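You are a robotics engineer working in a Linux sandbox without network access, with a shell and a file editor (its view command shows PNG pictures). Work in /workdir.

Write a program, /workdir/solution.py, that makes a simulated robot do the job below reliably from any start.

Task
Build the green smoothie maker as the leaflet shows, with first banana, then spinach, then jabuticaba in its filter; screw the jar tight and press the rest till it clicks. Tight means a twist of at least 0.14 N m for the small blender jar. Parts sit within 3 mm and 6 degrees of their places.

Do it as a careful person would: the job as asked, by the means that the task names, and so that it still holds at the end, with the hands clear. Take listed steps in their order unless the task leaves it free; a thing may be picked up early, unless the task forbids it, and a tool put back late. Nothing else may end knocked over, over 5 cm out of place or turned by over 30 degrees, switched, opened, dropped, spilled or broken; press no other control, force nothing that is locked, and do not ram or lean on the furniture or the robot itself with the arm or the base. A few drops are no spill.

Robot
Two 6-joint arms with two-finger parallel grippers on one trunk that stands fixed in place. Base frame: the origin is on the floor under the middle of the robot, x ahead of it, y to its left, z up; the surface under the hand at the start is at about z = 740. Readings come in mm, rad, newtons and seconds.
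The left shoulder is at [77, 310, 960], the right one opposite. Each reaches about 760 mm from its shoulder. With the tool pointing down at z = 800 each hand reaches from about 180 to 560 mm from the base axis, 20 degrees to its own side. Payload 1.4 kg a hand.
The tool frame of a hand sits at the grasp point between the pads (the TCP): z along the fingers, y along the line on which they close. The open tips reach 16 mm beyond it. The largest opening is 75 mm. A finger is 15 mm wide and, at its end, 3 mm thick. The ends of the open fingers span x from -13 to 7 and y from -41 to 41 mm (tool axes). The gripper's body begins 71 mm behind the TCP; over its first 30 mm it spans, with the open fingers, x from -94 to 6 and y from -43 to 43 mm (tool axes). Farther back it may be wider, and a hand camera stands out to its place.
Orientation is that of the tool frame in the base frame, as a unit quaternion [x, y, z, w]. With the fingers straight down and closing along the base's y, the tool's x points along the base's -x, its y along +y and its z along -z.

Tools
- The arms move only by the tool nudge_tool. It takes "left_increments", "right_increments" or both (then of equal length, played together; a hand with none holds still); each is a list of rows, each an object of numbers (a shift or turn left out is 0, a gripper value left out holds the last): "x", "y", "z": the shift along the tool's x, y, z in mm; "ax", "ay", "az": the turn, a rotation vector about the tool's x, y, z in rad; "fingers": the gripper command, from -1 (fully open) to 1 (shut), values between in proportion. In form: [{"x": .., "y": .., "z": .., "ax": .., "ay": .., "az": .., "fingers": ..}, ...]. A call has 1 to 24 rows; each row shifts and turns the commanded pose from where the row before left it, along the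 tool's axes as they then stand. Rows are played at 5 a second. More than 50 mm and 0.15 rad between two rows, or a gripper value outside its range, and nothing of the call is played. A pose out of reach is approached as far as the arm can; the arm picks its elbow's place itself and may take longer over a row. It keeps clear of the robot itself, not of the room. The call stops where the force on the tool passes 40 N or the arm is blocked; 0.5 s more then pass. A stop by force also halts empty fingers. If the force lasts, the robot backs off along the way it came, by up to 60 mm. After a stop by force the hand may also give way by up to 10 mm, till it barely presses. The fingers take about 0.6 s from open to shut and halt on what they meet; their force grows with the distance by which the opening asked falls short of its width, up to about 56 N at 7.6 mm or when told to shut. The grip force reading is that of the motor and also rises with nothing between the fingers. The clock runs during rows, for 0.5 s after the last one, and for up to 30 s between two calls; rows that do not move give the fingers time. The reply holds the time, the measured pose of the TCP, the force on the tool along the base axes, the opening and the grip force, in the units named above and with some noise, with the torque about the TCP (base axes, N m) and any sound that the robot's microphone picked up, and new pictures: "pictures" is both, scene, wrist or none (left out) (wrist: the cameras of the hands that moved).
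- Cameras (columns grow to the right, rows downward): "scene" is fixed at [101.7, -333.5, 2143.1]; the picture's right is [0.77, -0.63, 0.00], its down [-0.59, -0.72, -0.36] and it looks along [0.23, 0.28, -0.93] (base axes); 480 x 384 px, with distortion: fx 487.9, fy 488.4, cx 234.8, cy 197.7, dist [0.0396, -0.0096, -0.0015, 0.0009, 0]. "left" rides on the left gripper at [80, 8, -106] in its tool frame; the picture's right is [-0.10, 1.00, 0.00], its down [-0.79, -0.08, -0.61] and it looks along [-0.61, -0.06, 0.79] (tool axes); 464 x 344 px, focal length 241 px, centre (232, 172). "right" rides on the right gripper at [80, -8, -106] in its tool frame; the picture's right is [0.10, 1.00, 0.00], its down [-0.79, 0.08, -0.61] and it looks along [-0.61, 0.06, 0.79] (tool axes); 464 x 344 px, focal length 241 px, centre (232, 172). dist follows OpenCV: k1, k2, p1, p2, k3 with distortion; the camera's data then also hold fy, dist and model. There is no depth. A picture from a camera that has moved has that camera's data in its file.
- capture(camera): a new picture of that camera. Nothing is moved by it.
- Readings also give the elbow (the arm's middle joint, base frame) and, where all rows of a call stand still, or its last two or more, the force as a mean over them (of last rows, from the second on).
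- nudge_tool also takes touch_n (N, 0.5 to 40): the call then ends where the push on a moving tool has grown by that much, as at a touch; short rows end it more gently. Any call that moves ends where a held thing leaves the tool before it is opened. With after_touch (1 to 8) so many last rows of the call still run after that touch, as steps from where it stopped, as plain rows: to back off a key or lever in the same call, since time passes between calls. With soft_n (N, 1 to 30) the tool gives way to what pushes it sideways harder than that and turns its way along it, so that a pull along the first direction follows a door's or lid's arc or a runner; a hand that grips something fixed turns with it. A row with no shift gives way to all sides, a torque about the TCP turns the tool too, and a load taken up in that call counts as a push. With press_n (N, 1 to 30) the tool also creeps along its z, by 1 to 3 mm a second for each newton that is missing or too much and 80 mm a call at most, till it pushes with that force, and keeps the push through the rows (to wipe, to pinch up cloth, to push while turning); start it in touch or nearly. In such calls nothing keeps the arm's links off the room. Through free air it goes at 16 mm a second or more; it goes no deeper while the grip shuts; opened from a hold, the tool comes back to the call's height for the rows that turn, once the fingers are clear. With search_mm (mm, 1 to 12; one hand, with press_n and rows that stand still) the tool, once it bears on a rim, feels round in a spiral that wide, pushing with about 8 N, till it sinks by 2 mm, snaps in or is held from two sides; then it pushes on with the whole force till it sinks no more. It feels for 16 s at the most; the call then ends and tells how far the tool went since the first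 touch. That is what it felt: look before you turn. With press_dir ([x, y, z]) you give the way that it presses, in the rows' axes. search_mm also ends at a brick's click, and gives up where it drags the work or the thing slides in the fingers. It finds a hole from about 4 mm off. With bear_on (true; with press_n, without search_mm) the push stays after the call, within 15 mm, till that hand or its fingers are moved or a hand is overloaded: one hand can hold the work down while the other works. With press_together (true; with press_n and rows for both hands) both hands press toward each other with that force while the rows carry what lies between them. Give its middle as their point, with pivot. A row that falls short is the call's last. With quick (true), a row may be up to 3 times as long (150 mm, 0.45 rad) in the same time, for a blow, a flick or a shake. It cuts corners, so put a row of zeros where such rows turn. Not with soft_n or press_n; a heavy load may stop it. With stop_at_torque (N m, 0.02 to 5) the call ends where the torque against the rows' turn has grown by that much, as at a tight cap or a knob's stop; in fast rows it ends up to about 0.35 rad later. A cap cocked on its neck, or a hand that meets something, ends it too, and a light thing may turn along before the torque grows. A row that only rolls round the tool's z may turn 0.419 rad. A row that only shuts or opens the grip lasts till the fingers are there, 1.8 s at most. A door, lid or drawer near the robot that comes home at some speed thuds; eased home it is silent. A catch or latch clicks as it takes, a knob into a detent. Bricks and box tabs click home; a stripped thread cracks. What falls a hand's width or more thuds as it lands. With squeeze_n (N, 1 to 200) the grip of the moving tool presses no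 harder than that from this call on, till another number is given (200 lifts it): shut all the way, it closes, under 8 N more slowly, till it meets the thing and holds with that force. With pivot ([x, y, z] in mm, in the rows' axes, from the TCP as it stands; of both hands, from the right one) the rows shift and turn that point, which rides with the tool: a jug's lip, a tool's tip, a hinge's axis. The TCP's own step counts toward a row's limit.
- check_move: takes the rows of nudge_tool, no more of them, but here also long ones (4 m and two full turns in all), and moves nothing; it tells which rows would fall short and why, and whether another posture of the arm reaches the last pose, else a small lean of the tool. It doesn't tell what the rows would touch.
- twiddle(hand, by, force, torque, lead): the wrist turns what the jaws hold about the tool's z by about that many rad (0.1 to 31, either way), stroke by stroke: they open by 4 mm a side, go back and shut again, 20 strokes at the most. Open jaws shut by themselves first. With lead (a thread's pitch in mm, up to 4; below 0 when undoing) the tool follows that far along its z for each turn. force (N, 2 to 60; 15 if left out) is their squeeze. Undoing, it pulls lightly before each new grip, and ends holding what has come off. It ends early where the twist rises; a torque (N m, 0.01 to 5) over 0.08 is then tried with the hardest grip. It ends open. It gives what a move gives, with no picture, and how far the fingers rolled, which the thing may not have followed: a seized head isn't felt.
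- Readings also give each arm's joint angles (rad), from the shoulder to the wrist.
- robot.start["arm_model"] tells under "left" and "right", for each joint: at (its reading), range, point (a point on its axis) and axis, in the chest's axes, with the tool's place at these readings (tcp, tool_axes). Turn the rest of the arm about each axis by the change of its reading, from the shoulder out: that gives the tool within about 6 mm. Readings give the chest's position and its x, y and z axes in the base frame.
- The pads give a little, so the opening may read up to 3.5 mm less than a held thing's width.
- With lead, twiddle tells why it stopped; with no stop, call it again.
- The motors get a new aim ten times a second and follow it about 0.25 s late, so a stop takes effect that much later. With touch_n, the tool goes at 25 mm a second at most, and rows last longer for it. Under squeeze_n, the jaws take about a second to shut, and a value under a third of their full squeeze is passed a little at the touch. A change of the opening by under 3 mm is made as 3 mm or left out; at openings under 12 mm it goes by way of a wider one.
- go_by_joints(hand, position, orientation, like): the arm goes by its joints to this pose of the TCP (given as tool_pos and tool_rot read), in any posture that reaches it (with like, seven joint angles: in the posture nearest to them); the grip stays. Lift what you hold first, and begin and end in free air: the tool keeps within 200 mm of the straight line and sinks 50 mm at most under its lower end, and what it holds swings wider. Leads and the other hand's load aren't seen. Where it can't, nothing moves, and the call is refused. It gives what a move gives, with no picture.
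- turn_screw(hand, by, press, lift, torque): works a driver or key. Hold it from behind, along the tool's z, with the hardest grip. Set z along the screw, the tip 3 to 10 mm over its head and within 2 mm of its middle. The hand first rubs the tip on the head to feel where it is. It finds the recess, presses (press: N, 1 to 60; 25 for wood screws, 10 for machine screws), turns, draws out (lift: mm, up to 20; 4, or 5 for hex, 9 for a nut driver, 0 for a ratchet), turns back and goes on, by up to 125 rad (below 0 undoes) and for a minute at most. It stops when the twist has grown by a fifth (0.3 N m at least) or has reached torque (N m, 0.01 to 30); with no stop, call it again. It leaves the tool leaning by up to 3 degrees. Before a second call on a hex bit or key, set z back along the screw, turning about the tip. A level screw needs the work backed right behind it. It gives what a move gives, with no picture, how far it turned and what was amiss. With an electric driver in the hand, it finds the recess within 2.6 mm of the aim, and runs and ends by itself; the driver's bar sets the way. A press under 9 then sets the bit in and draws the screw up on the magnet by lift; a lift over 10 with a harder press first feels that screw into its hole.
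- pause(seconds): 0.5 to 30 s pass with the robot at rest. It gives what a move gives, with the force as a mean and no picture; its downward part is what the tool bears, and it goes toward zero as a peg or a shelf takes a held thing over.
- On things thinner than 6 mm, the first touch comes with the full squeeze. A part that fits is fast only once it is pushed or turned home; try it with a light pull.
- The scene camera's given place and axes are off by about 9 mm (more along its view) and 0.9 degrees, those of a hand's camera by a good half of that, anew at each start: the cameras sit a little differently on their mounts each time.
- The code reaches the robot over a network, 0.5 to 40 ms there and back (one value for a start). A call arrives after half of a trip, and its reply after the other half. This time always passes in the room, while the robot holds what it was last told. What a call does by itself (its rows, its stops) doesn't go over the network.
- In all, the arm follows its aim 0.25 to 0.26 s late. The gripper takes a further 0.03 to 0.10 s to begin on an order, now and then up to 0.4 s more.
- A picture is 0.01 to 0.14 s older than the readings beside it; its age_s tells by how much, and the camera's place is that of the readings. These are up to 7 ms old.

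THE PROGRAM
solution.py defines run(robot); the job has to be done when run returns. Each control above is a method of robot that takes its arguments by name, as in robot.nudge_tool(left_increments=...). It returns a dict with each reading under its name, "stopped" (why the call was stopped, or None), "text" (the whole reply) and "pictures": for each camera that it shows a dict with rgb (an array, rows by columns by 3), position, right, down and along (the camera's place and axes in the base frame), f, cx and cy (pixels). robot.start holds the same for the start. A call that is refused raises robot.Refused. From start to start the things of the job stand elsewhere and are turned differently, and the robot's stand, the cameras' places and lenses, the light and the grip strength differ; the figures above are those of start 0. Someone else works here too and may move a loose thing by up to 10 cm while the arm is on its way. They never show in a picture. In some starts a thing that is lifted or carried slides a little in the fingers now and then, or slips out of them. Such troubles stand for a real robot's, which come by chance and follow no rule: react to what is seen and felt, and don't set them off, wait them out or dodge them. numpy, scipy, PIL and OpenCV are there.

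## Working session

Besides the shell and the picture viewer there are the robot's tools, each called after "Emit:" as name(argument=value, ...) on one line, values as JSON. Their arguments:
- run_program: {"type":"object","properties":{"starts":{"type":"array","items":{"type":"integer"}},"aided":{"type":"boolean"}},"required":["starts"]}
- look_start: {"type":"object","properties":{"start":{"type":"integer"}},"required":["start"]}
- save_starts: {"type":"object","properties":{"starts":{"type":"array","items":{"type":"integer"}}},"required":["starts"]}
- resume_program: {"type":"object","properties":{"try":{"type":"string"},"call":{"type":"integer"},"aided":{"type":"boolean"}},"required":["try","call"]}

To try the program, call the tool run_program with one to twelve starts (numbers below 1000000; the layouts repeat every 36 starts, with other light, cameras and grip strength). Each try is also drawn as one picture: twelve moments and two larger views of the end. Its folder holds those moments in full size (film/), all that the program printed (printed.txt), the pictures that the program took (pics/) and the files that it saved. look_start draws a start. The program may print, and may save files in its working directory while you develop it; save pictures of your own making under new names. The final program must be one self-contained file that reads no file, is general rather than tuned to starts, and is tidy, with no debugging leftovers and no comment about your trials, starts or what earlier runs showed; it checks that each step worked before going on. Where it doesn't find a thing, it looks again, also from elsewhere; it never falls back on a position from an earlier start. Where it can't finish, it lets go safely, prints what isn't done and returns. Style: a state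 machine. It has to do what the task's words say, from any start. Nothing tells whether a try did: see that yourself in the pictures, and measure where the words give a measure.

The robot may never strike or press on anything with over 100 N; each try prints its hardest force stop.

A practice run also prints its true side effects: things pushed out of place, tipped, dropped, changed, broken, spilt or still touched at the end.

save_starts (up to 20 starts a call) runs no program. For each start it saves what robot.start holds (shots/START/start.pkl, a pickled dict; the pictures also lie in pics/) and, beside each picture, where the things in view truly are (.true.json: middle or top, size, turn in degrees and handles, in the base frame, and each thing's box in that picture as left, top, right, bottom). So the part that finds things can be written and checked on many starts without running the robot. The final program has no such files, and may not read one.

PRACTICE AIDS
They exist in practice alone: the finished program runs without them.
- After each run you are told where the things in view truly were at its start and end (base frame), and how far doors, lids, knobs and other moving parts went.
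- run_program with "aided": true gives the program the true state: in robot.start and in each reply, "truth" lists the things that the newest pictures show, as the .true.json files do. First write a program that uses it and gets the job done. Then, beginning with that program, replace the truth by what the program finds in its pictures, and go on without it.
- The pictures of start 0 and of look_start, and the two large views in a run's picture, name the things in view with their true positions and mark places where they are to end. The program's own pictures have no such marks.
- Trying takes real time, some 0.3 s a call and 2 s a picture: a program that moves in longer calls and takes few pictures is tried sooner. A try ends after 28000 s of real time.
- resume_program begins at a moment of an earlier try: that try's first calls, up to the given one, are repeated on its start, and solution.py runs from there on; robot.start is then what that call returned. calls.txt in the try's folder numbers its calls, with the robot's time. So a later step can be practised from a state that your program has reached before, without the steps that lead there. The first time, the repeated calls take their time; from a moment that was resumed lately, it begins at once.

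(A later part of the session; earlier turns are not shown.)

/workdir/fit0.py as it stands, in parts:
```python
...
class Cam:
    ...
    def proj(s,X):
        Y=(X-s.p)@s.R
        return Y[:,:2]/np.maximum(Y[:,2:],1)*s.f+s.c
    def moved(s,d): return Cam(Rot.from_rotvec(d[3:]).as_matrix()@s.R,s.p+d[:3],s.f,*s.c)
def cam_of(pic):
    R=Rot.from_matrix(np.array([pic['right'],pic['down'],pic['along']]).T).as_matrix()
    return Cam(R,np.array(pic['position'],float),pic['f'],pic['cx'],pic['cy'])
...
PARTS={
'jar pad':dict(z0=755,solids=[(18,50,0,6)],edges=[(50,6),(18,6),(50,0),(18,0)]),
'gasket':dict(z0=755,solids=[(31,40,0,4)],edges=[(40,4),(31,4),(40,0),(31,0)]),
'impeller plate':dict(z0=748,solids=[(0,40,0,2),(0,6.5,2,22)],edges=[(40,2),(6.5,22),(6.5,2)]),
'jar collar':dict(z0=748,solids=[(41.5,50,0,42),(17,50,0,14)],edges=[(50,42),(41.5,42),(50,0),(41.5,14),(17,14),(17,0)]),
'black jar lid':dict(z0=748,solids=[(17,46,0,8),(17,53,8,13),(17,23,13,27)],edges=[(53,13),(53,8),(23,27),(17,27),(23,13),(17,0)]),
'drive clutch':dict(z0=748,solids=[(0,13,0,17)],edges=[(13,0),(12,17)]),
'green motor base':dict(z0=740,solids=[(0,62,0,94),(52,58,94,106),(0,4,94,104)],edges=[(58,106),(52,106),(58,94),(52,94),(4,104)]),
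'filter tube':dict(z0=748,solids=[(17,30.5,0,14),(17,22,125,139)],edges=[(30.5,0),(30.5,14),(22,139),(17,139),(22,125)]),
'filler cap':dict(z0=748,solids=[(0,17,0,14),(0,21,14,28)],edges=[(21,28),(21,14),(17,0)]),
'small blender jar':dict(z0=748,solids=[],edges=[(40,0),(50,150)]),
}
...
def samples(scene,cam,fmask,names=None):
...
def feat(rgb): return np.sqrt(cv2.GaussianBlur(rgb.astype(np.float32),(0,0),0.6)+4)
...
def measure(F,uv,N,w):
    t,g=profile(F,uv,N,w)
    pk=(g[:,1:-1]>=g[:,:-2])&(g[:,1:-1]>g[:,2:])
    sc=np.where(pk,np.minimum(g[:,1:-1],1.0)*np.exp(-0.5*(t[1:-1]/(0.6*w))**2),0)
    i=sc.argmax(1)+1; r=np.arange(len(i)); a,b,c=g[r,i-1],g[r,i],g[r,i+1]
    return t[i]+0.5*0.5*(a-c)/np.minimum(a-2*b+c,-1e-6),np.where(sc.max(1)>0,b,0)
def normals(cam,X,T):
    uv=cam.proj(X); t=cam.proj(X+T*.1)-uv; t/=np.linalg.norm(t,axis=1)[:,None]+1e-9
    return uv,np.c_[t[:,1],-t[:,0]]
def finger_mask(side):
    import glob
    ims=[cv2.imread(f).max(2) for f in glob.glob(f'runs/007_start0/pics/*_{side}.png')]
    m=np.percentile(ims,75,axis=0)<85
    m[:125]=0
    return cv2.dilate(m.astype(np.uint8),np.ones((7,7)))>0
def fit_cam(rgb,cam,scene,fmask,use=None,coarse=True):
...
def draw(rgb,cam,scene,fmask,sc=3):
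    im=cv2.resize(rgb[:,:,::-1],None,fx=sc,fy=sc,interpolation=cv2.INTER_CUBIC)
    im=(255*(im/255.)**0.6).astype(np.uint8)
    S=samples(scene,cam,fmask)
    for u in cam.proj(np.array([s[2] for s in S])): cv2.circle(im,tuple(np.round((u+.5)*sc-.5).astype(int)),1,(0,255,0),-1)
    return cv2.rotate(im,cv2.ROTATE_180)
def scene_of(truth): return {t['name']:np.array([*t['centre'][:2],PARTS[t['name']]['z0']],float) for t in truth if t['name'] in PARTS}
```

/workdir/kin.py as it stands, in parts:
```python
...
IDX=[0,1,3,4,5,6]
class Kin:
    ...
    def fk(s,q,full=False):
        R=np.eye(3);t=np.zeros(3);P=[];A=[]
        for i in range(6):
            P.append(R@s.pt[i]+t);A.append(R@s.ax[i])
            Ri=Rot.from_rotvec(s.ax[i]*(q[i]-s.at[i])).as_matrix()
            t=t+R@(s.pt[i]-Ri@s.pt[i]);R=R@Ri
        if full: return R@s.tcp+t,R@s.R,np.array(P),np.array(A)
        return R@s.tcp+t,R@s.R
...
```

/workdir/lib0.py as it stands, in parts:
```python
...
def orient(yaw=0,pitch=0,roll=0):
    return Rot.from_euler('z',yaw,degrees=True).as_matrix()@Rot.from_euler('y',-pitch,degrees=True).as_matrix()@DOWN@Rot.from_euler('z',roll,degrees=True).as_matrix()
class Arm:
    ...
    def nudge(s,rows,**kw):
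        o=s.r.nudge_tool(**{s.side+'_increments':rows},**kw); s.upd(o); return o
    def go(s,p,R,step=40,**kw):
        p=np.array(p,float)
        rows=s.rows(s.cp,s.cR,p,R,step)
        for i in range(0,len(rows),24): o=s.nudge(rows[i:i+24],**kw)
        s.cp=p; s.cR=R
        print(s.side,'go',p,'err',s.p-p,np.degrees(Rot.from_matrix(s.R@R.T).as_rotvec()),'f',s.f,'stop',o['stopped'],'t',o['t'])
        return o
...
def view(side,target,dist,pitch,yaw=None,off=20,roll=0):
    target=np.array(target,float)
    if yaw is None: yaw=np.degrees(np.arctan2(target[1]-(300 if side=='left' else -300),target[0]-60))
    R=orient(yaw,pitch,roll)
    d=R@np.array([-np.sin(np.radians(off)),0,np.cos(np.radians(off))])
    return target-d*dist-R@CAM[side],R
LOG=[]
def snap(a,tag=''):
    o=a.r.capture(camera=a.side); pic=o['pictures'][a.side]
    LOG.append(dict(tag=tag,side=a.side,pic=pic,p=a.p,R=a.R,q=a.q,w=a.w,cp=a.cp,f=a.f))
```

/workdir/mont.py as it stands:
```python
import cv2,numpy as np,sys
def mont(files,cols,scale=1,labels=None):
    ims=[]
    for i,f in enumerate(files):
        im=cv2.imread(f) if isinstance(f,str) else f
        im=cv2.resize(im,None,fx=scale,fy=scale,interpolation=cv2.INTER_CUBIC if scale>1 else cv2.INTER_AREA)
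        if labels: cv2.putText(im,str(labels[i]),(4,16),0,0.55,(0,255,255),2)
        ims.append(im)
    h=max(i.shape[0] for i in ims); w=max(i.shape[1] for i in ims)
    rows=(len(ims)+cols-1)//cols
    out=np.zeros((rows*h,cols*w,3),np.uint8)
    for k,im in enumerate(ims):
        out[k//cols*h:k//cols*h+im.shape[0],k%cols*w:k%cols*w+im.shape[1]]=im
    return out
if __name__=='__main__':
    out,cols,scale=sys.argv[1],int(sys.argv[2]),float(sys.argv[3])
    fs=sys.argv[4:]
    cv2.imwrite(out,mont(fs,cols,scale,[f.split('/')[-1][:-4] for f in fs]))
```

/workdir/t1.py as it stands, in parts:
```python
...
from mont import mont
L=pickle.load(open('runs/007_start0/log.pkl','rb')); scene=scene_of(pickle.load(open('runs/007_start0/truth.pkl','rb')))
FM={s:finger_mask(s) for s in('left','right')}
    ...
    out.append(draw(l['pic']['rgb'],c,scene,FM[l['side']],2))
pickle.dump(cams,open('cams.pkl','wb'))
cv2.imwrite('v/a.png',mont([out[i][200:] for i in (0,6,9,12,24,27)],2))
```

View /workdir/v/a.png

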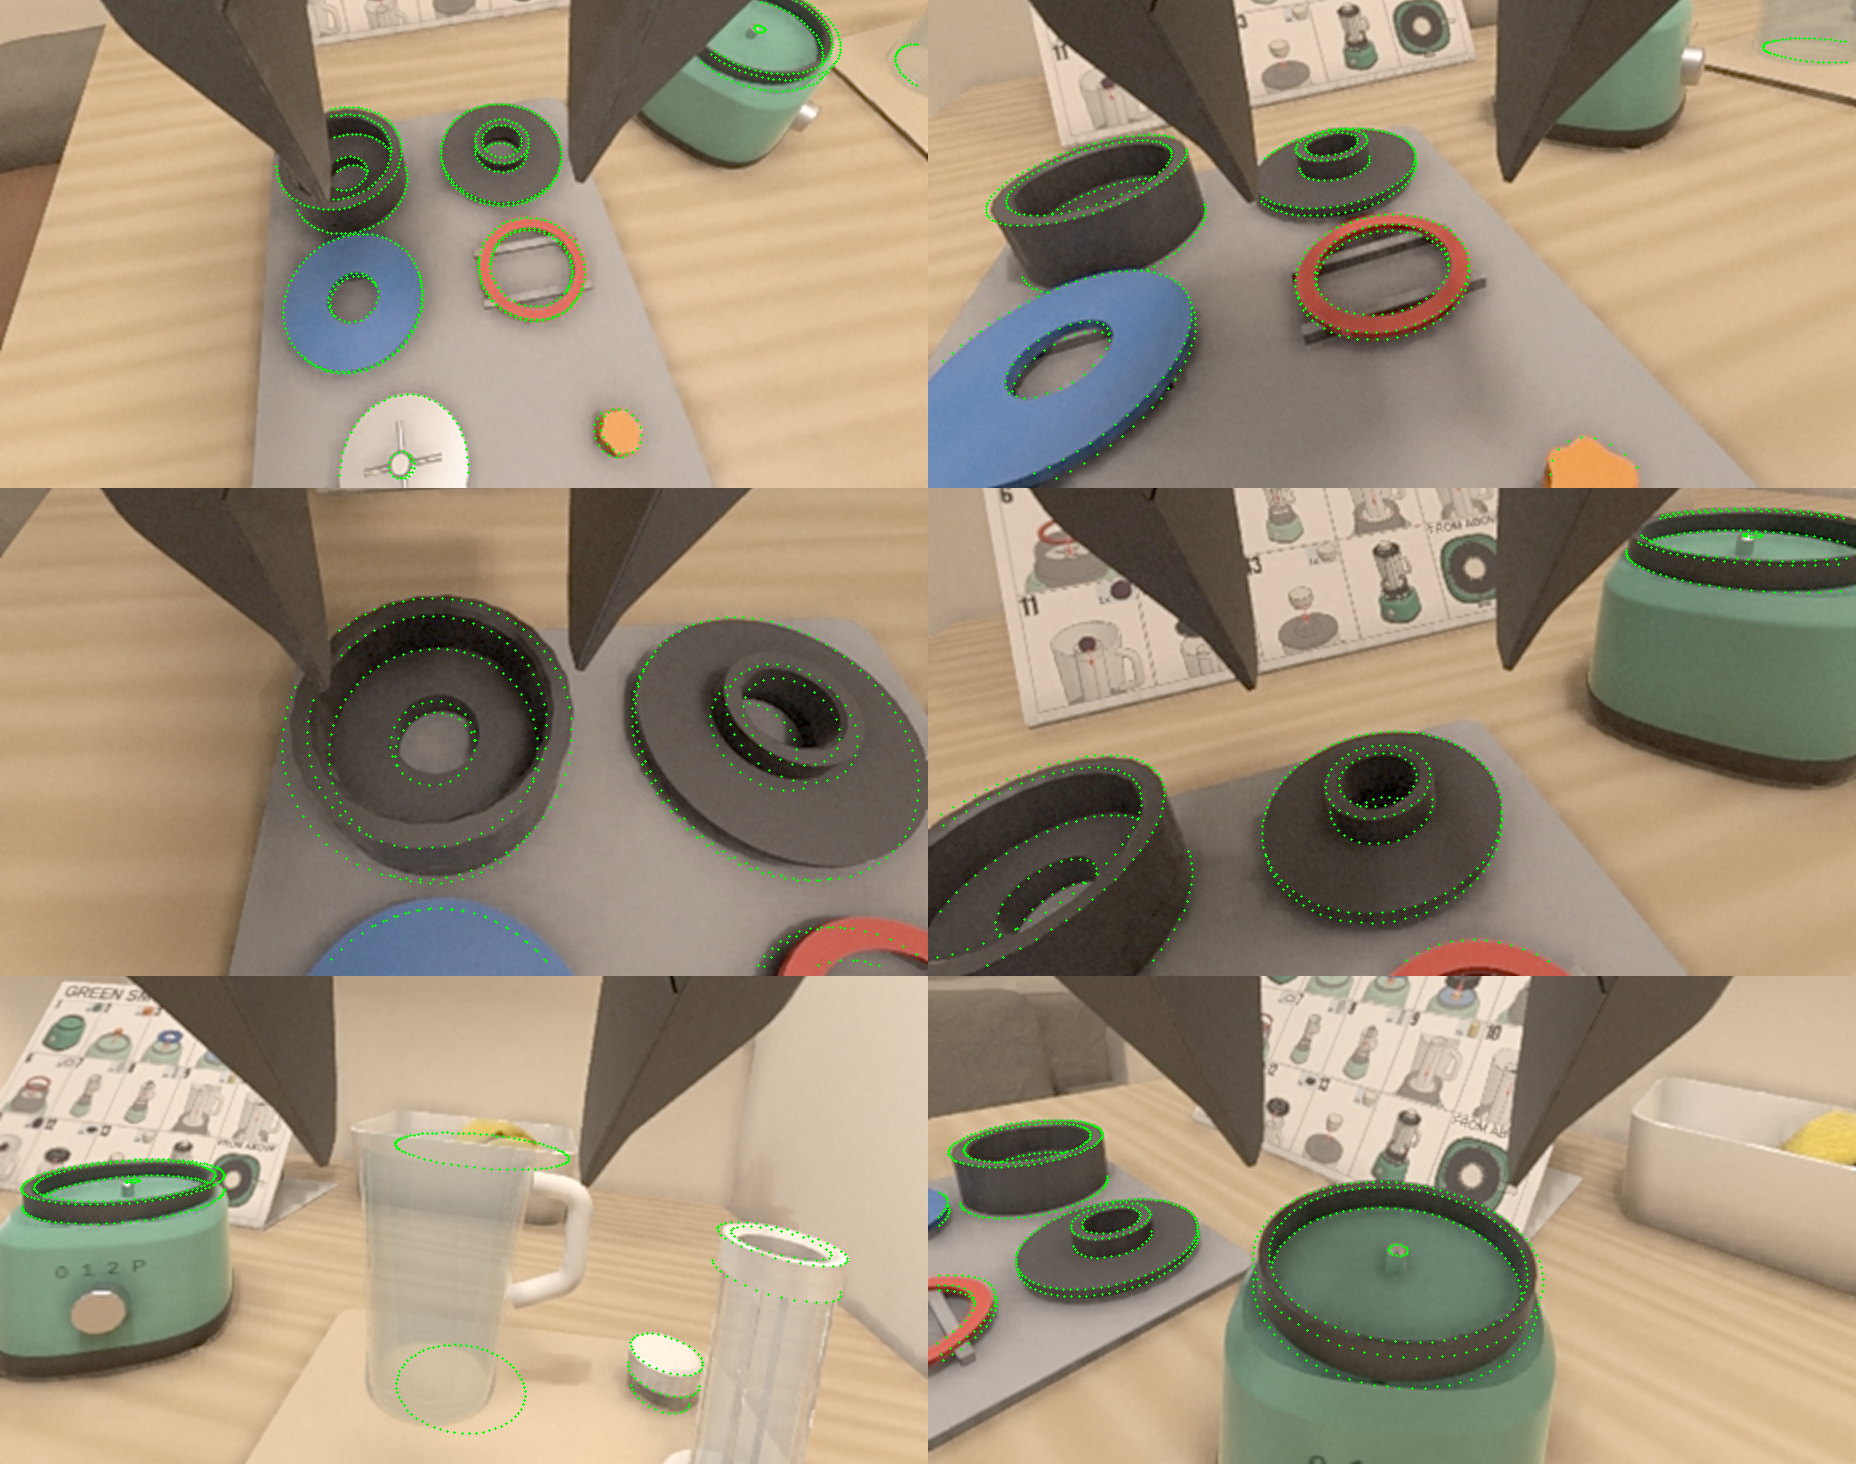

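```bash
cd /workdir; cat > t2.py <<'E'
from fit0 import *
import fit0
from mont import mont
from scipy.sparse import lil_matrix
L=pickle.load(open('runs/007_start0/log.pkl','rb')); scene=scene_of(pickle.load(open('runs/007_start0/truth.pkl','rb')))
a=np.radians(-57+90); scene['green motor base'][:2]+=4*np.array([np.cos(a),np.sin(a)])
a=np.radians(-85); scene['small blender jar'][:2]-=19*np.array([np.cos(a),np.sin(a)])
sc0={k:v.copy() for k,v in scene.items()}
FM={s:finger_mask(s) for s in('left','right')}
cams=pickle.load(open('cams.pkl','rb'))
for i,l in enumerate(L):
    c0=cam_of(l['pic'])
    if i in (9,11,17,18,19): c0=c0.moved(np.r_[0,2,6,np.radians([2,2.2,-4.3] if i<12 else [4,1.3,-3.5])])
    elif i<20: c0=cams[i]
    else: c0=c0.moved(np.r_[-4,0,2,np.radians([-1.3,-.3,-.6])])
    cams[i],res=fit_cam(l['pic']['rgb'],c0,scene,FM[l['side']],coarse=False)
names=list(scene); E=[(n,k) for n in names for k in range(len(PARTS[n]['edges']))]; ei={e:i for i,e in enumerate(E)}
E0=np.array([PARTS[n]['edges'][k] for n,k in E],float)
FIX={('jar pad',0):(1,1),('gasket',0):(1,1),('impeller plate',0):(1,0),('jar collar',0):(0,1),('green motor base',0):(0,1),('filter tube',2):(0,1),('filter tube',0):(0,1),('filler cap',0):(0,1),('small blender jar',1):(0,1),('small blender jar',0):(0,1)}
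W=np.array([[5 if f else .1 for f in FIX.get(e,(0,0))] for e in E])
Fs=[feat(l['pic']['rgb']) for l in L]
for w in (4,3,3,2,2,1.5):
    obs=[]
    for i,l in enumerate(L):
        S=samples(scene,cams[i],FM[l['side']])
        X=np.array([s[2] for s in S]);T=np.array([s[3] for s in S]); uv,N=normals(cams[i],X,T)
        t,g=measure(Fs[i],uv,N,w); ok=g>0.15
        obs.append((np.array([names.index(s[0]) for s in S])[ok],np.array([ei[s[:2]] for s in S])[ok],np.array([s[4] for s in S])[ok],(uv+N*t[:,None])[ok],N[ok]))
    nc=len(L)*6; nE=len(E)*2
    x0=np.r_[np.zeros(nc),np.array([PARTS[n]['edges'][k] for n,k in E],float).ravel(),np.array([scene[n][:2] for n in names]).ravel()]
    z0=np.array([scene[n][2] for n in names]); P0=np.array([sc0[n][:2] for n in names])
    def f(x):
        Ed=x[nc:nc+nE].reshape(-1,2);P=np.c_[x[nc+nE:].reshape(-1,2),z0];o=[]
        for i,(pi,e,u,m,N) in enumerate(obs):
            X=P[pi]+u*Ed[e,:1];X[:,2]+=Ed[e,1]
            o.append(((cams[i].moved(x[6*i:6*i+6]*[1,1,1,.005,.005,.005]).proj(X)-m)*N).sum(1))
        return np.concatenate(o)
    x=x0.copy()
    for it in range(3):
        r=f(x); J=np.array([(f(x+np.eye(len(x))[j]*.01)-r)/.01 for j in range(len(x))]).T
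        wt=1/(1+(r/(w/5))**2); pw=np.r_[np.full(nc,.01),W.ravel()*3,np.full(2*len(names),3)]; px=np.r_[np.zeros(nc),E0.ravel(),P0.ravel()]
        x-=np.linalg.solve(J.T@(J*wt[:,None])+np.diag(pw**2),J.T@(r*wt)+pw**2*(x-px))
    for i in range(len(L)): cams[i]=cams[i].moved(x[6*i:6*i+6]*[1,1,1,.005,.005,.005])
    for (n,k),v in zip(E,x[nc:nc+nE].reshape(-1,2)): PARTS[n]['edges'][k]=tuple(v)
    for n,v in zip(names,x[nc+nE:].reshape(-1,2)): scene[n][:2]=v
    print(w,np.median(abs(f(x))))
for n in names: print(n,scene[n]-sc0[n],[tuple(np.round(e,1).tolist()) for e in PARTS[n]['edges']])
for i,l in enumerate(L):
    c0=cam_of(l['pic']);c=cams[i]
    print(i,l['side'],c.p-c0.p,np.degrees(Rot.from_matrix(c.R@c0.R.T).as_rotvec()))
pickle.dump(cams,open('cams2.pkl','wb'))
out=[draw(L[i]['pic']['rgb'],cams[i],scene,FM[L[i]['side']],3) for i in (9,22,24,25)]
cv2.imwrite('v/a.png',mont([o[380:,250:1200] for o in out],2))
E
time python3 t2.py
```

```text
4 0.4801371831730131
3 0.29099596554172064
3 0.2701374697798385
2 0.23514795018152554
2 0.21751772387048757
1.5 0.21066279528574378
green motor base [-0.19  0.02  0.  ] [(54.7, 106.0), (50.7, 104.0), (58.9, 96.3), (52.3, 92.9), (3.8, 101.5)]
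jar pad [0.12 0.45 0.  ] [(50.0, 6.0), (18.6, 6.0), (49.9, 1.2), (18.5, 1.0)]
impeller plate [ 0.13 -0.25  0.  ] [(40.0, 3.4), (5.0, 22.1), (7.1, 4.9)]
gasket [-0.36 -0.48  0.  ] [(40.1, 4.0), (31.5, 4.3), (40.4, 1.8), (31.7, 1.1)]
filter tube [ 0.13 -0.03  0.  ] [(30.5, 0.0), (30.5, 17.7), (21.2, 139.0), (19.5, 139.8), (21.3, 125.3)]
drive clutch [-0.06  0.05  0.  ] [(12.8, 0.8), (12.0, 17.7)]
jar collar [-0.11  0.07  0.  ] [(49.3, 42.0), (40.5, 40.2), (49.4, 1.8), (40.8, 16.8), (16.7, 16.1), (16.8, 1.1)]
small blender jar [ 0.3 -0.1  0. ] [(37.9, 0.0), (50.8, 150.0)]
black jar lid [0.4  0.16 0.  ] [(52.7, 13.0), (52.7, 8.0), (24.1, 27.1), (16.6, 25.9), (23.3, 13.3), (17.4, 0.9)]
filler cap [-0.35  0.11  0.  ] [(20.7, 28.0), (20.1, 12.8), (17.3, 1.0)]
0 left [1.89 1.85 7.59] [ 1.78  2.17 -4.52]
1 left [4.38 5.86 8.51] [ 3.27  1.78 -4.26]
2 left [-1.47 17.66  2.64] [ 2.61  0.52 -4.05]
3 left [-0.04  0.29  8.43] [ 1.32  2.99 -4.24]
4 left [-3.51  0.62  2.33] [ 2.84  3.04 -3.19]
5 left [2.71 1.9  7.4 ] [ 2.92  1.89 -4.36]
6 left [-1.1   4.29  2.97] [ 4.32  2.06 -3.18]
7 left [ 0.56 -1.59  8.36] [ 1.34  2.81 -4.34]
8 left [-3.93 -0.78  3.67] [ 2.75  3.33 -3.03]
9 left [7.72 6.75 7.11] [ 0.1   4.49 -3.96]
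10 left [ 4.57 -1.12 10.  ] [ 3.11  1.8  -3.19]
11 left [-19.19  -3.98  -3.2 ] [ 3.94 -3.15 -3.99]
12 left [5.7  1.66 8.34] [ 3.74  0.62 -3.16]
13 left [-3.21 -1.21  4.2 ] [ 2.55  2.79 -4.41]
14 left [4.04 0.74 7.87] [ 2.46  2.46 -4.3 ]
15 left [6.45 2.06 9.56] [ 4.04  1.95 -3.65]
16 left [-5.17 -2.1  -2.22] [ 2.88  2.18 -4.21]
17 left [-2.98  1.73  1.41] [ 4.99  0.03 -3.03]
18 left [14.22 -1.34 10.32] [ 4.19  5.2  -3.11]
19 left [20.25  9.21  8.12] [ 3.73  3.54 -7.82]
20 right [ 0.71 -4.31  1.42] [-1.13 -0.21  0.48]
21 right [-0.4  -3.95  1.12] [-0.86 -0.03  0.32]
22 right [-1.8  -1.33  1.2 ] [-1.14 -0.1  -0.32]
23 right [-1.11 -0.97  1.98] [-0.79  0.48 -0.16]
24 right [-0.69 -4.33  2.17] [-0.82  0.47 -0.07]
25 right [-1.65 -2.68  1.54] [-0.47  0.42 -0.23]
26 right [ 0.84 -1.94  2.41] [-1.65 -0.04 -0.17]
27 right [-0.44 -2.46  1.32] [-1.71  0.08 -0.29]
28 right [-1.92 -4.1   0.12] [-1.54  0.16 -0.63]
29 right [ 2.37 -1.45  3.59] [-1.42 -0.24  0.13]
real	0m38.056s
user	0m39.577s
sys	0m1.137s
```

View /workdir/v/a.png

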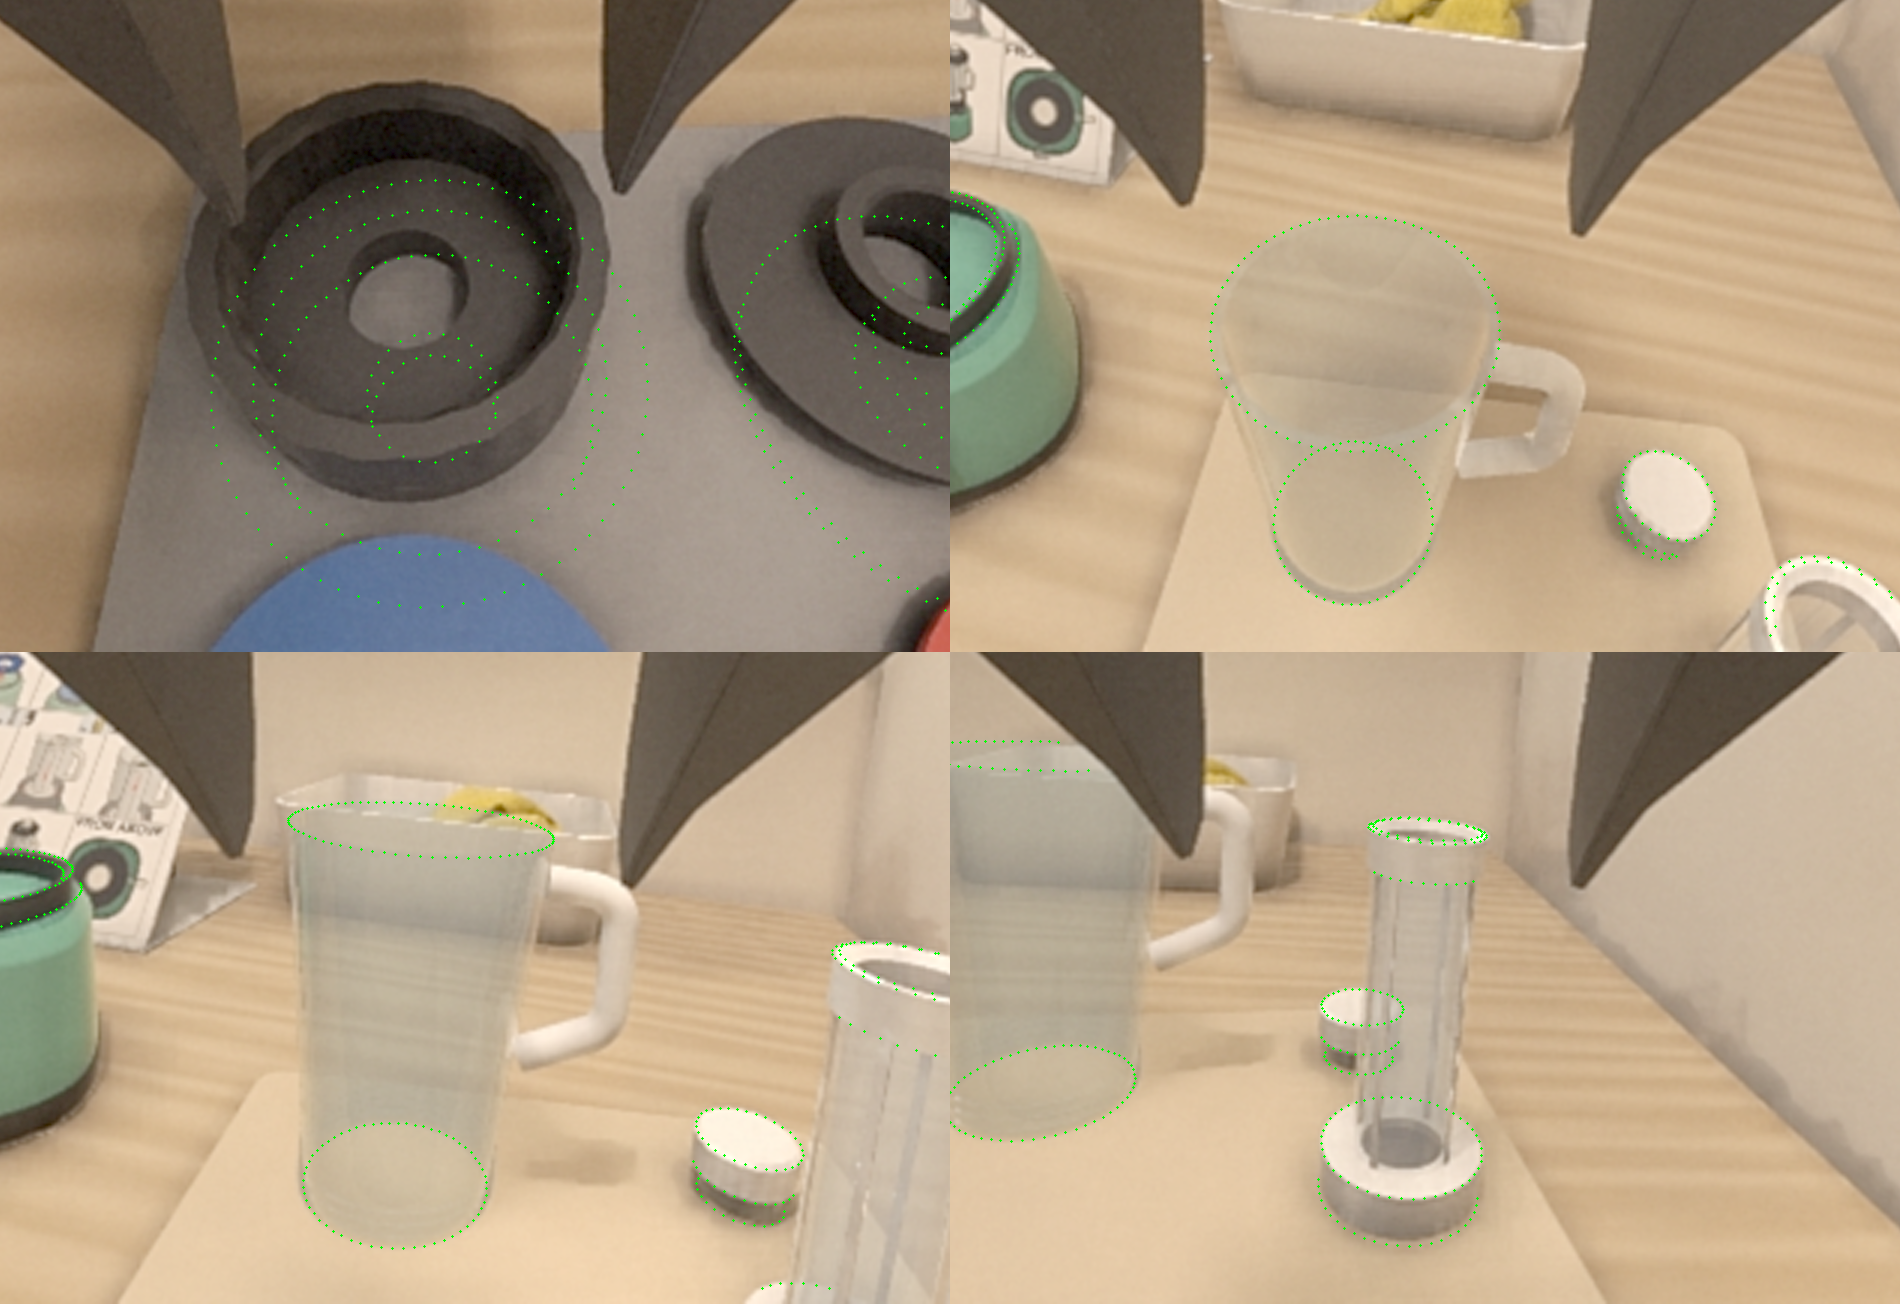

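```bash
cd /workdir; cat > t3.py <<'E'
from fit0 import *
from kin import Kin,IDX
L=pickle.load(open('runs/007_start0/log.pkl','rb')); cams=pickle.load(open('cams2.pkl','rb'))
def tau(K,q):
    p,R,P,A=K.fk(q,True)
    ms=[(1,(P[1]+P[2])/2,1.2),(2,(P[2]+P[3])/2,1.0),(3,P[4],.4),(5,p+R@[-44,0,-100],.8)]
    return np.array([sum(A[i]@np.cross(c-P[i],[0,0,-9.8*m])/1000 for j,c,m in ms if j>=i) for i in range(6)])
for side,idx in (('left',[0,1,3,4,5,6,7,8,10,12,13,14,15,16,17]),('right',range(20,30))):
    K=Kin(side)
    for mode in (0,1):
        def pred(x,i):
            l=L[i];q=l['q'][IDX];c0=cam_of(l['pic'])
            dq=np.radians(x[:6]+(x[12:18]*tau(K,q) if mode else 0))
            p0,R0=K.fk(q);p1,R1=K.fk(q+dq); D=R1@R0.T
            return Cam(D@c0.R@Rot.from_rotvec(np.radians(x[9:12])).as_matrix(),p1+D@(c0.p-p0)+R1@x[6:9])
        def f(x):
            o=[]
            for i in idx:
                c=pred(x,i); t=cams[i].p+cams[i].R@[0,-60,200]
                o+=list(c.p+c.R@[0,-60,200]-t)+list(2*np.degrees(Rot.from_matrix(c.R@cams[i].R.T).as_rotvec()))
            return np.r_[o,x[:6]/3*.5,x[6:9]/3*.5,x[9:12]/.35*.5,x[12:]*.5]
        r=least_squares(f,np.zeros(18),loss='soft_l1')
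        print(side,mode,r.x); e=r.fun[:-18].reshape(-1,6)/[1,1,1,2,2,2]; print('rms',np.sqrt((e**2).mean(0)))
    print(np.c_[list(idx),e])
    print([np.linalg.norm(K.fk(L[i]['q'][IDX])[0]-L[i]['p']).round(1) for i in idx])
    print(tau(K,L[idx[0]]['q'][IDX]))
E
python3 t3.py
```

```text
left 0 [ 0.7  0.4 -0.5  1.4  1.4 -3.7 -1.5 -4.4 -4.1  1.2  0.1  0.2  0.   0.   0.   0.   0.   0. ]
rms [4.1 2.9 3.5 0.5 0.5 0.1]
left 1 [ 0.9  3.  -1.2  2.4  1.6 -3.5  1.2 -3.5 -3.5  0.6  0.   0.2  0.  -0.2 -0.1 -0.4 -1.4 -0. ]
rms [3.2 3.  3.5 0.5 0.4 0.1]
[[ 0.  -2.6  0.6 -0.1  0.1  0.2  0. ]
 [ 1.  -3.  -4.5 -2.  -0.3  0.  -0.1]
 [ 3.   0.3  3.9 -2.   0.4  0.  -0.1]
 [ 4.  -1.3  3.8  2.3  0.1  0.9  0. ]
 [ 5.  -1.9 -2.1  0.5 -0.4 -0.2  0. ]
 [ 6.   0.7 -2.5  1.2 -0.4 -0.   0. ]
 [ 7.   0.7  4.2 -0.2  0.5 -0.4 -0. ]
 [ 8.   2.9  3.2  0.5  0.2 -0.1 -0.2]
 [10.  -7.2  2.  -7.   0.   0.6  0. ]
 [12.  -8.5 -0.5 -6.2 -0.   0.8  0. ]
 [13.   0.4  2.   0.  -0.2 -0.   0.2]
 [14.   0.1  1.6  0.1 -0.  -0.2  0.1]
 [15.  -1.2 -4.  -0.5 -0.3 -0.4 -0.2]
 [16.   0.5 -0.2  0.9 -0.4  0.2  0.1]
 [17.  -0.2 -4.4  8.9 -1.5 -0.3 -0.4]]
[np.float64(0.4), np.float64(0.6), np.float64(0.1), np.float64(0.2), np.float64(0.4), np.float64(0.6), np.float64(0.4), np.float64(0.4), np.float64(0.7), np.float64(0.4), np.float64(0.4), np.float64(0.5), np.float64(0.3), np.float64(0.2), np.float64(0.4)]
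[ 0.   6.9  4.3  0.2  0.  -0. ]
right 0 [ 0.1  0.7 -0.4  0.2  1.1 -0.2  0.9 -1.7 -3.8 -0.1  0.   0.1  0.   0.   0.   0.   0.   0. ]
rms [1.2 0.9 0.8 0.4 0.3 0.2]
right 1 [ 0.1 -0.5 -0.3  0.1  1.1 -0.3 -0.3 -1.6 -0.1  0.1 -0.   0.1 -0.   0.1  0.   0.9  0.3 -0. ]
rms [0.7 1.  0.7 0.3 0.2 0.2]
[[20.  -0.6  1.3  0.3  0.   0.1 -0.1]
 [21.   0.6  0.4  0.5 -0.2 -0.1  0. ]
 [22.   0.2 -0.6 -0.3 -0.   0.3  0.4]
 [23.   0.  -1.9  0.2 -0.3 -0.   0.2]
 [24.  -0.9 -0.4  0.1 -0.2 -0.  -0.4]
 [25.  -1.3 -1.3  0.2 -0.4  0.2 -0.3]
 [26.  -0.8  0.2 -0.7  0.4  0.   0. ]
 [27.   0.   0.3  0.2  0.4  0.1 -0. ]
 [28.   1.   1.   0.6  0.3  0.2 -0. ]
 [29.  -0.2  0.6 -1.8  0.4 -0.2  0.2]]
[np.float64(0.3), np.float64(0.4), np.float64(0.2), np.float64(0.4), np.float64(0.3), np.float64(0.7), np.float64(0.5), np.float64(0.5), np.float64(0.8), np.float64(0.4)]
[ 0.   5.1  4.3  0.2  0.  -0. ]
```

```bash
cd /workdir; cat > t4.py <<'E'
from fit0 import *
from mont import mont
out=[]
for side in('left','right'):
    ims=[];M=[]
    for i in range(36):
        s=pickle.load(open(f'shots/{i}/start.pkl','rb')); pic=s['pictures'][side]; c=cam_of(pic)
        R=Rot.from_quat(s[side+'_tool_rot']).as_matrix(); p=np.array(s[side+'_tool_pos'])
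        M.append(np.r_[R.T@(c.p-p),np.degrees(Rot.from_matrix(R.T@c.R).as_rotvec()),pic['f'],pic['cx'],pic['cy'],pic['rgb'].shape[:2],'dist' in pic]); ims.append(pic['rgb'])
    M=np.array(M); print(side,M.mean(0),M.std(0),M.min(0),M.max(0),sep='\n')
    cv2.imwrite(f'v/mean_{side}.png',np.median(ims,0)[:,:,::-1]) if M[:,9].std()==0 else 0
    out+= [im[110:200,130:350,::-1] for im in ims[:12]]
cv2.imwrite('v/a.png',mont(out,6,1.4))
S=[]
for i in range(36):
    s=pickle.load(open(f'shots/{i}/start.pkl','rb')); pic=s['pictures']['scene']
    S.append(np.r_[pic['position'],pic['f'],pic['rgb'].shape[:2],s['left_tool_pos'],s['right_tool_pos'],s['chest position']])
S=np.array(S);print(S.min(0),S.max(0),sep='\n')
E
python3 t4.py
```

```text
left
[  79.58    7.78 -105.56  -28.46  -31.36   91.76  241.    232.    172.    344.    464.      0.  ]
[0.26 0.26 0.19 0.08 0.07 0.08 0.   0.   0.   0.   0.   0.  ]
[  79.01    7.3  -105.97  -28.72  -31.5    91.56  241.    232.    172.    344.    464.      0.  ]
[  80.25    8.29 -105.05  -28.29  -31.22   91.91  241.    232.    172.    344.    464.      0.  ]
right
[  79.53   -7.81 -105.98  -30.57  -27.72   81.08  241.    232.    172.    344.    464.      0.  ]
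[0.41 0.49 0.15 0.08 0.07 0.07 0.   0.   0.   0.   0.   0.  ]
[  78.72   -8.96 -106.21  -30.75  -27.89   80.96  241.    232.    172.    344.    464.      0.  ]
[  80.21   -6.96 -105.49  -30.41  -27.58   81.22  241.    232.    172.    344.    464.      0.  ]
[-551.9 -333.5 1267.2  347.   384.   480.   257.9   77.2  994.   250.2 -473.6  995.    -0.2   -0.3  959.8]
[ 288.7 1189.2 2201.8  518.2  384.   480.   315.   464.9 1021.4  310.9  -91.4 1032.5    0.2    0.1  960.2][ WARN:0@0.625] global loadsave.cpp:1063 imwrite_ Unsupported depth image for selected encoder is fallbacked to CV_8U.
```

View /workdir/v/a.png

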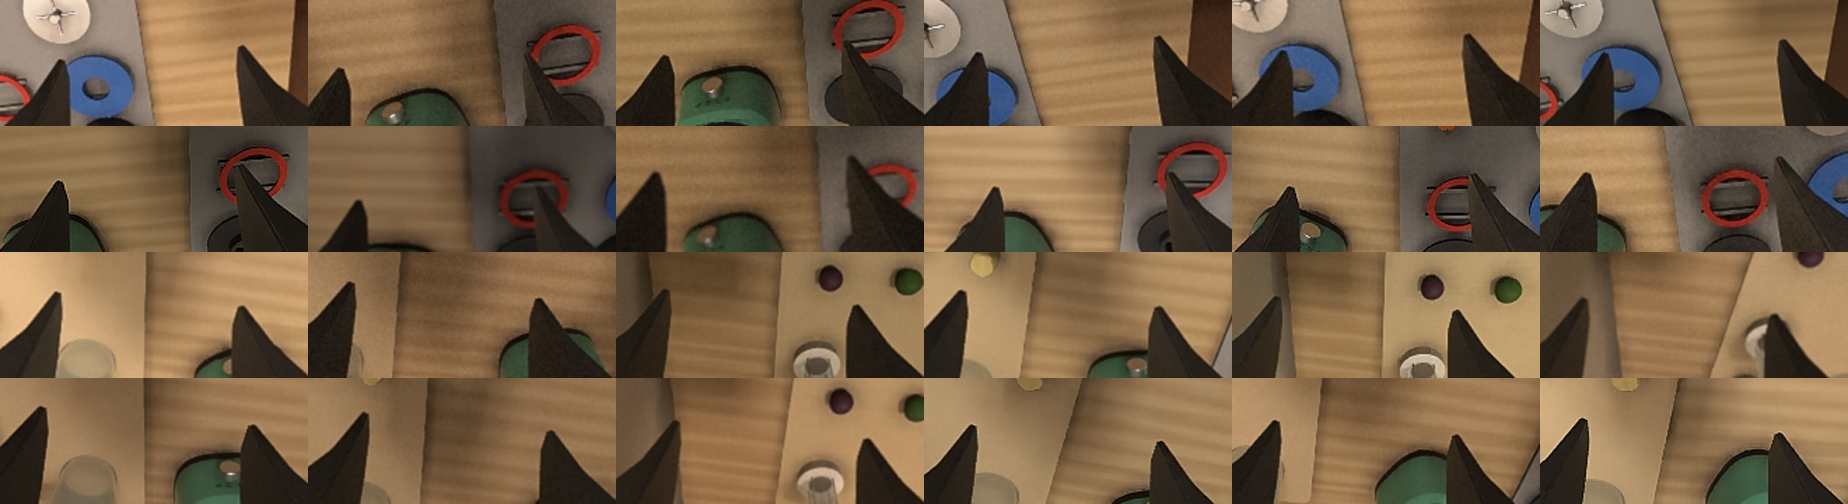

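```bash
cd /workdir; cat > t5.py <<'E'
from fit0 import *
from mont import mont
MOUNT={'left':Cam(Rot.from_rotvec(np.radians([-28.46,-31.36,91.76])).as_matrix(),np.array([79.58,7.78,-105.56])),'right':Cam(Rot.from_rotvec(np.radians([-30.57,-27.72,81.08])).as_matrix(),np.array([79.53,-7.81,-105.98]))}
if __name__=='__main__':
  out=[]
  for side in('left','right'):
    im=cv2.imread(f'v/mean_{side}.png'); im=(255*(im/255.)**.5).astype(np.uint8); c=MOUNT[side]; sc=4
    for y in (-37.5,37.5):
        zz,xx=np.mgrid[-80:30:1/sc,-90:30:1/sc]
        uv=c.proj(np.c_[xx.ravel(),0*xx.ravel()+y,zz.ravel()]).astype(np.float32).reshape(*xx.shape,2)
        w=cv2.remap(im,uv[...,0],uv[...,1],cv2.INTER_CUBIC)
        for g in range(-80,31,20):
            cv2.line(w,((g+90)*sc,0),((g+90)*sc,999),(0,255,0),1); cv2.line(w,(0,(g+80)*sc),(999,(g+80)*sc),(0,255,0),1)
            cv2.putText(w,str(g),((g+90)*sc,12),0,.4,(0,255,255));cv2.putText(w,str(g),(0,(g+80)*sc),0,.4,(0,255,255))
        out.append(w)
    zz,yy=np.mgrid[-80:30:1/sc,-90:90:1/sc]
    uv=c.proj(np.c_[0*yy.ravel()+6,yy.ravel(),zz.ravel()]).astype(np.float32).reshape(*yy.shape,2)
    w=cv2.remap(im,uv[...,0],uv[...,1],cv2.INTER_CUBIC)
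    for g in range(-80,81,20):
        cv2.line(w,((g+90)*sc,0),((g+90)*sc,999),(0,255,0),1); cv2.line(w,(0,(g+80)*sc),(999,(g+80)*sc),(0,255,0),1);cv2.putText(w,str(g),((g+90)*sc,12),0,.4,(0,255,255))
    out.append(w)
  cv2.imwrite('v/a.png',np.vstack([np.hstack(out[:3]),np.hstack(out[3:])]))
E
python3 t5.py
```

```text
(no output)
```

View /workdir/v/a.png

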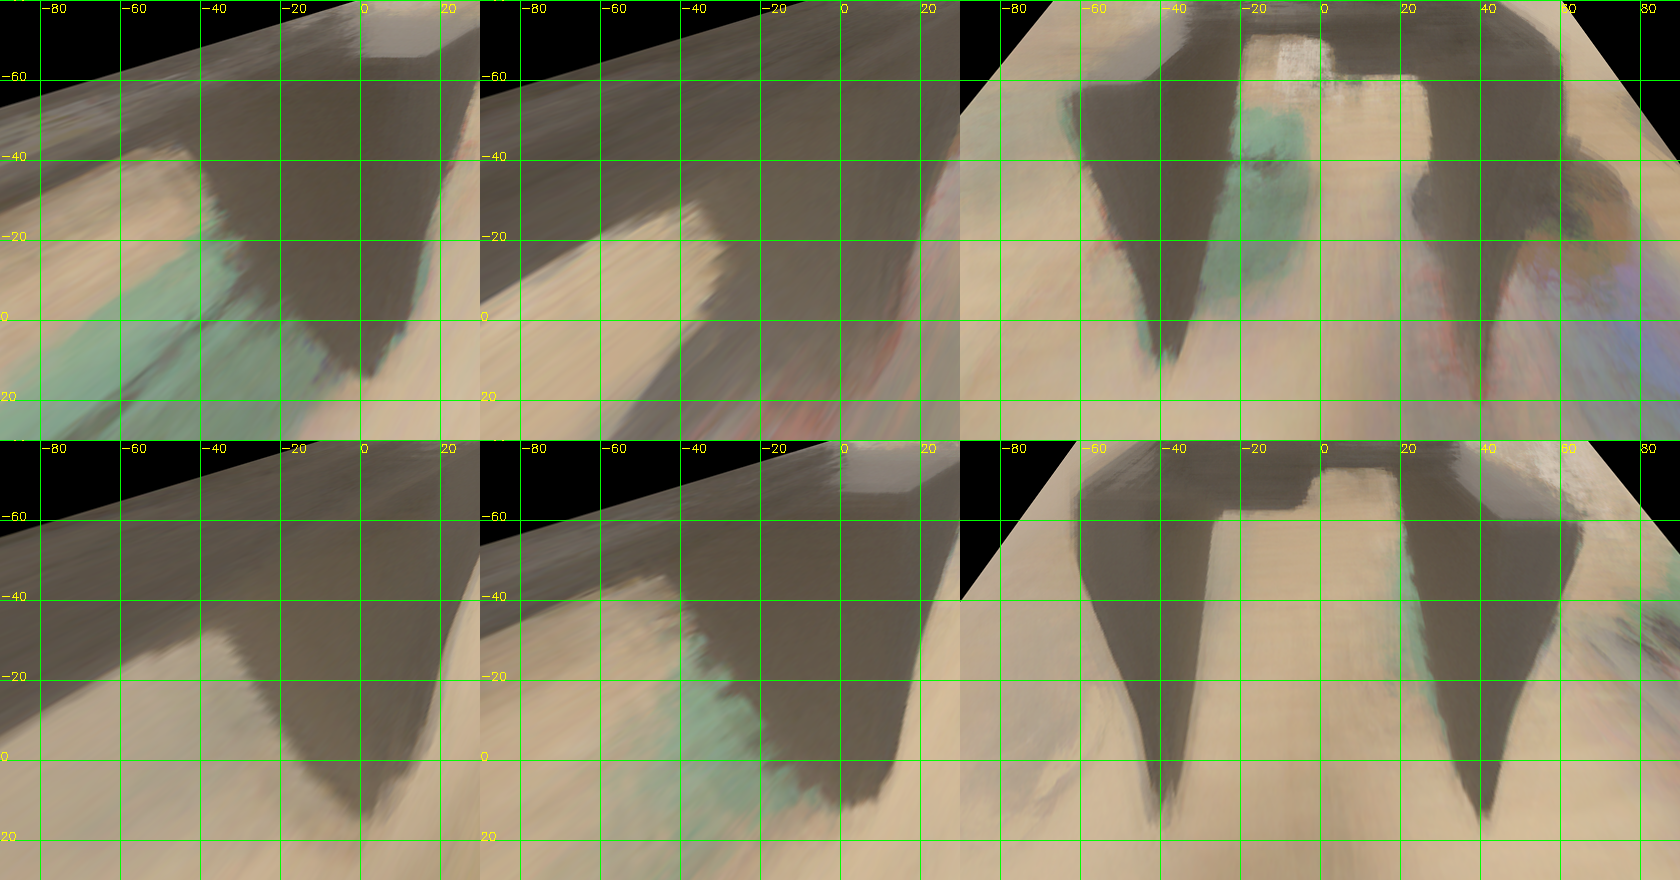

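```bash
cd /workdir; cat lib0.py > solution.py; cat >> solution.py <<'E'
def run(robot):
    L=Arm(robot,'left'); R=Arm(robot,'right')
    L.go([400,300,1100],orient(0,30)); R.go([400,-300,1100],orient(0,30))
    L.go([450,300,1200],orient(0,80)); R.go([450,-300,1200],orient(0,80))
    for g in (-1,-.3,.4,1):
        for a in (L,R):
            a.nudge([dict(fingers=g)]); snap(a,'f')
    for a in (L,R): a.nudge([dict(fingers=-1)])
    L.go([400,300,1100],orient(0,30)); R.go([400,-300,1100],orient(0,30))
    L.go([330,60,950],orient(0,15))
    p,Rr=view('right',[335,22,990],260,50,yaw=75,off=22)
    R.go(p,Rr); snap(R,'side'); snap(L,'side')
    pickle.dump(LOG,open('log.pkl','wb'))
E
```

```text
(no output)
```

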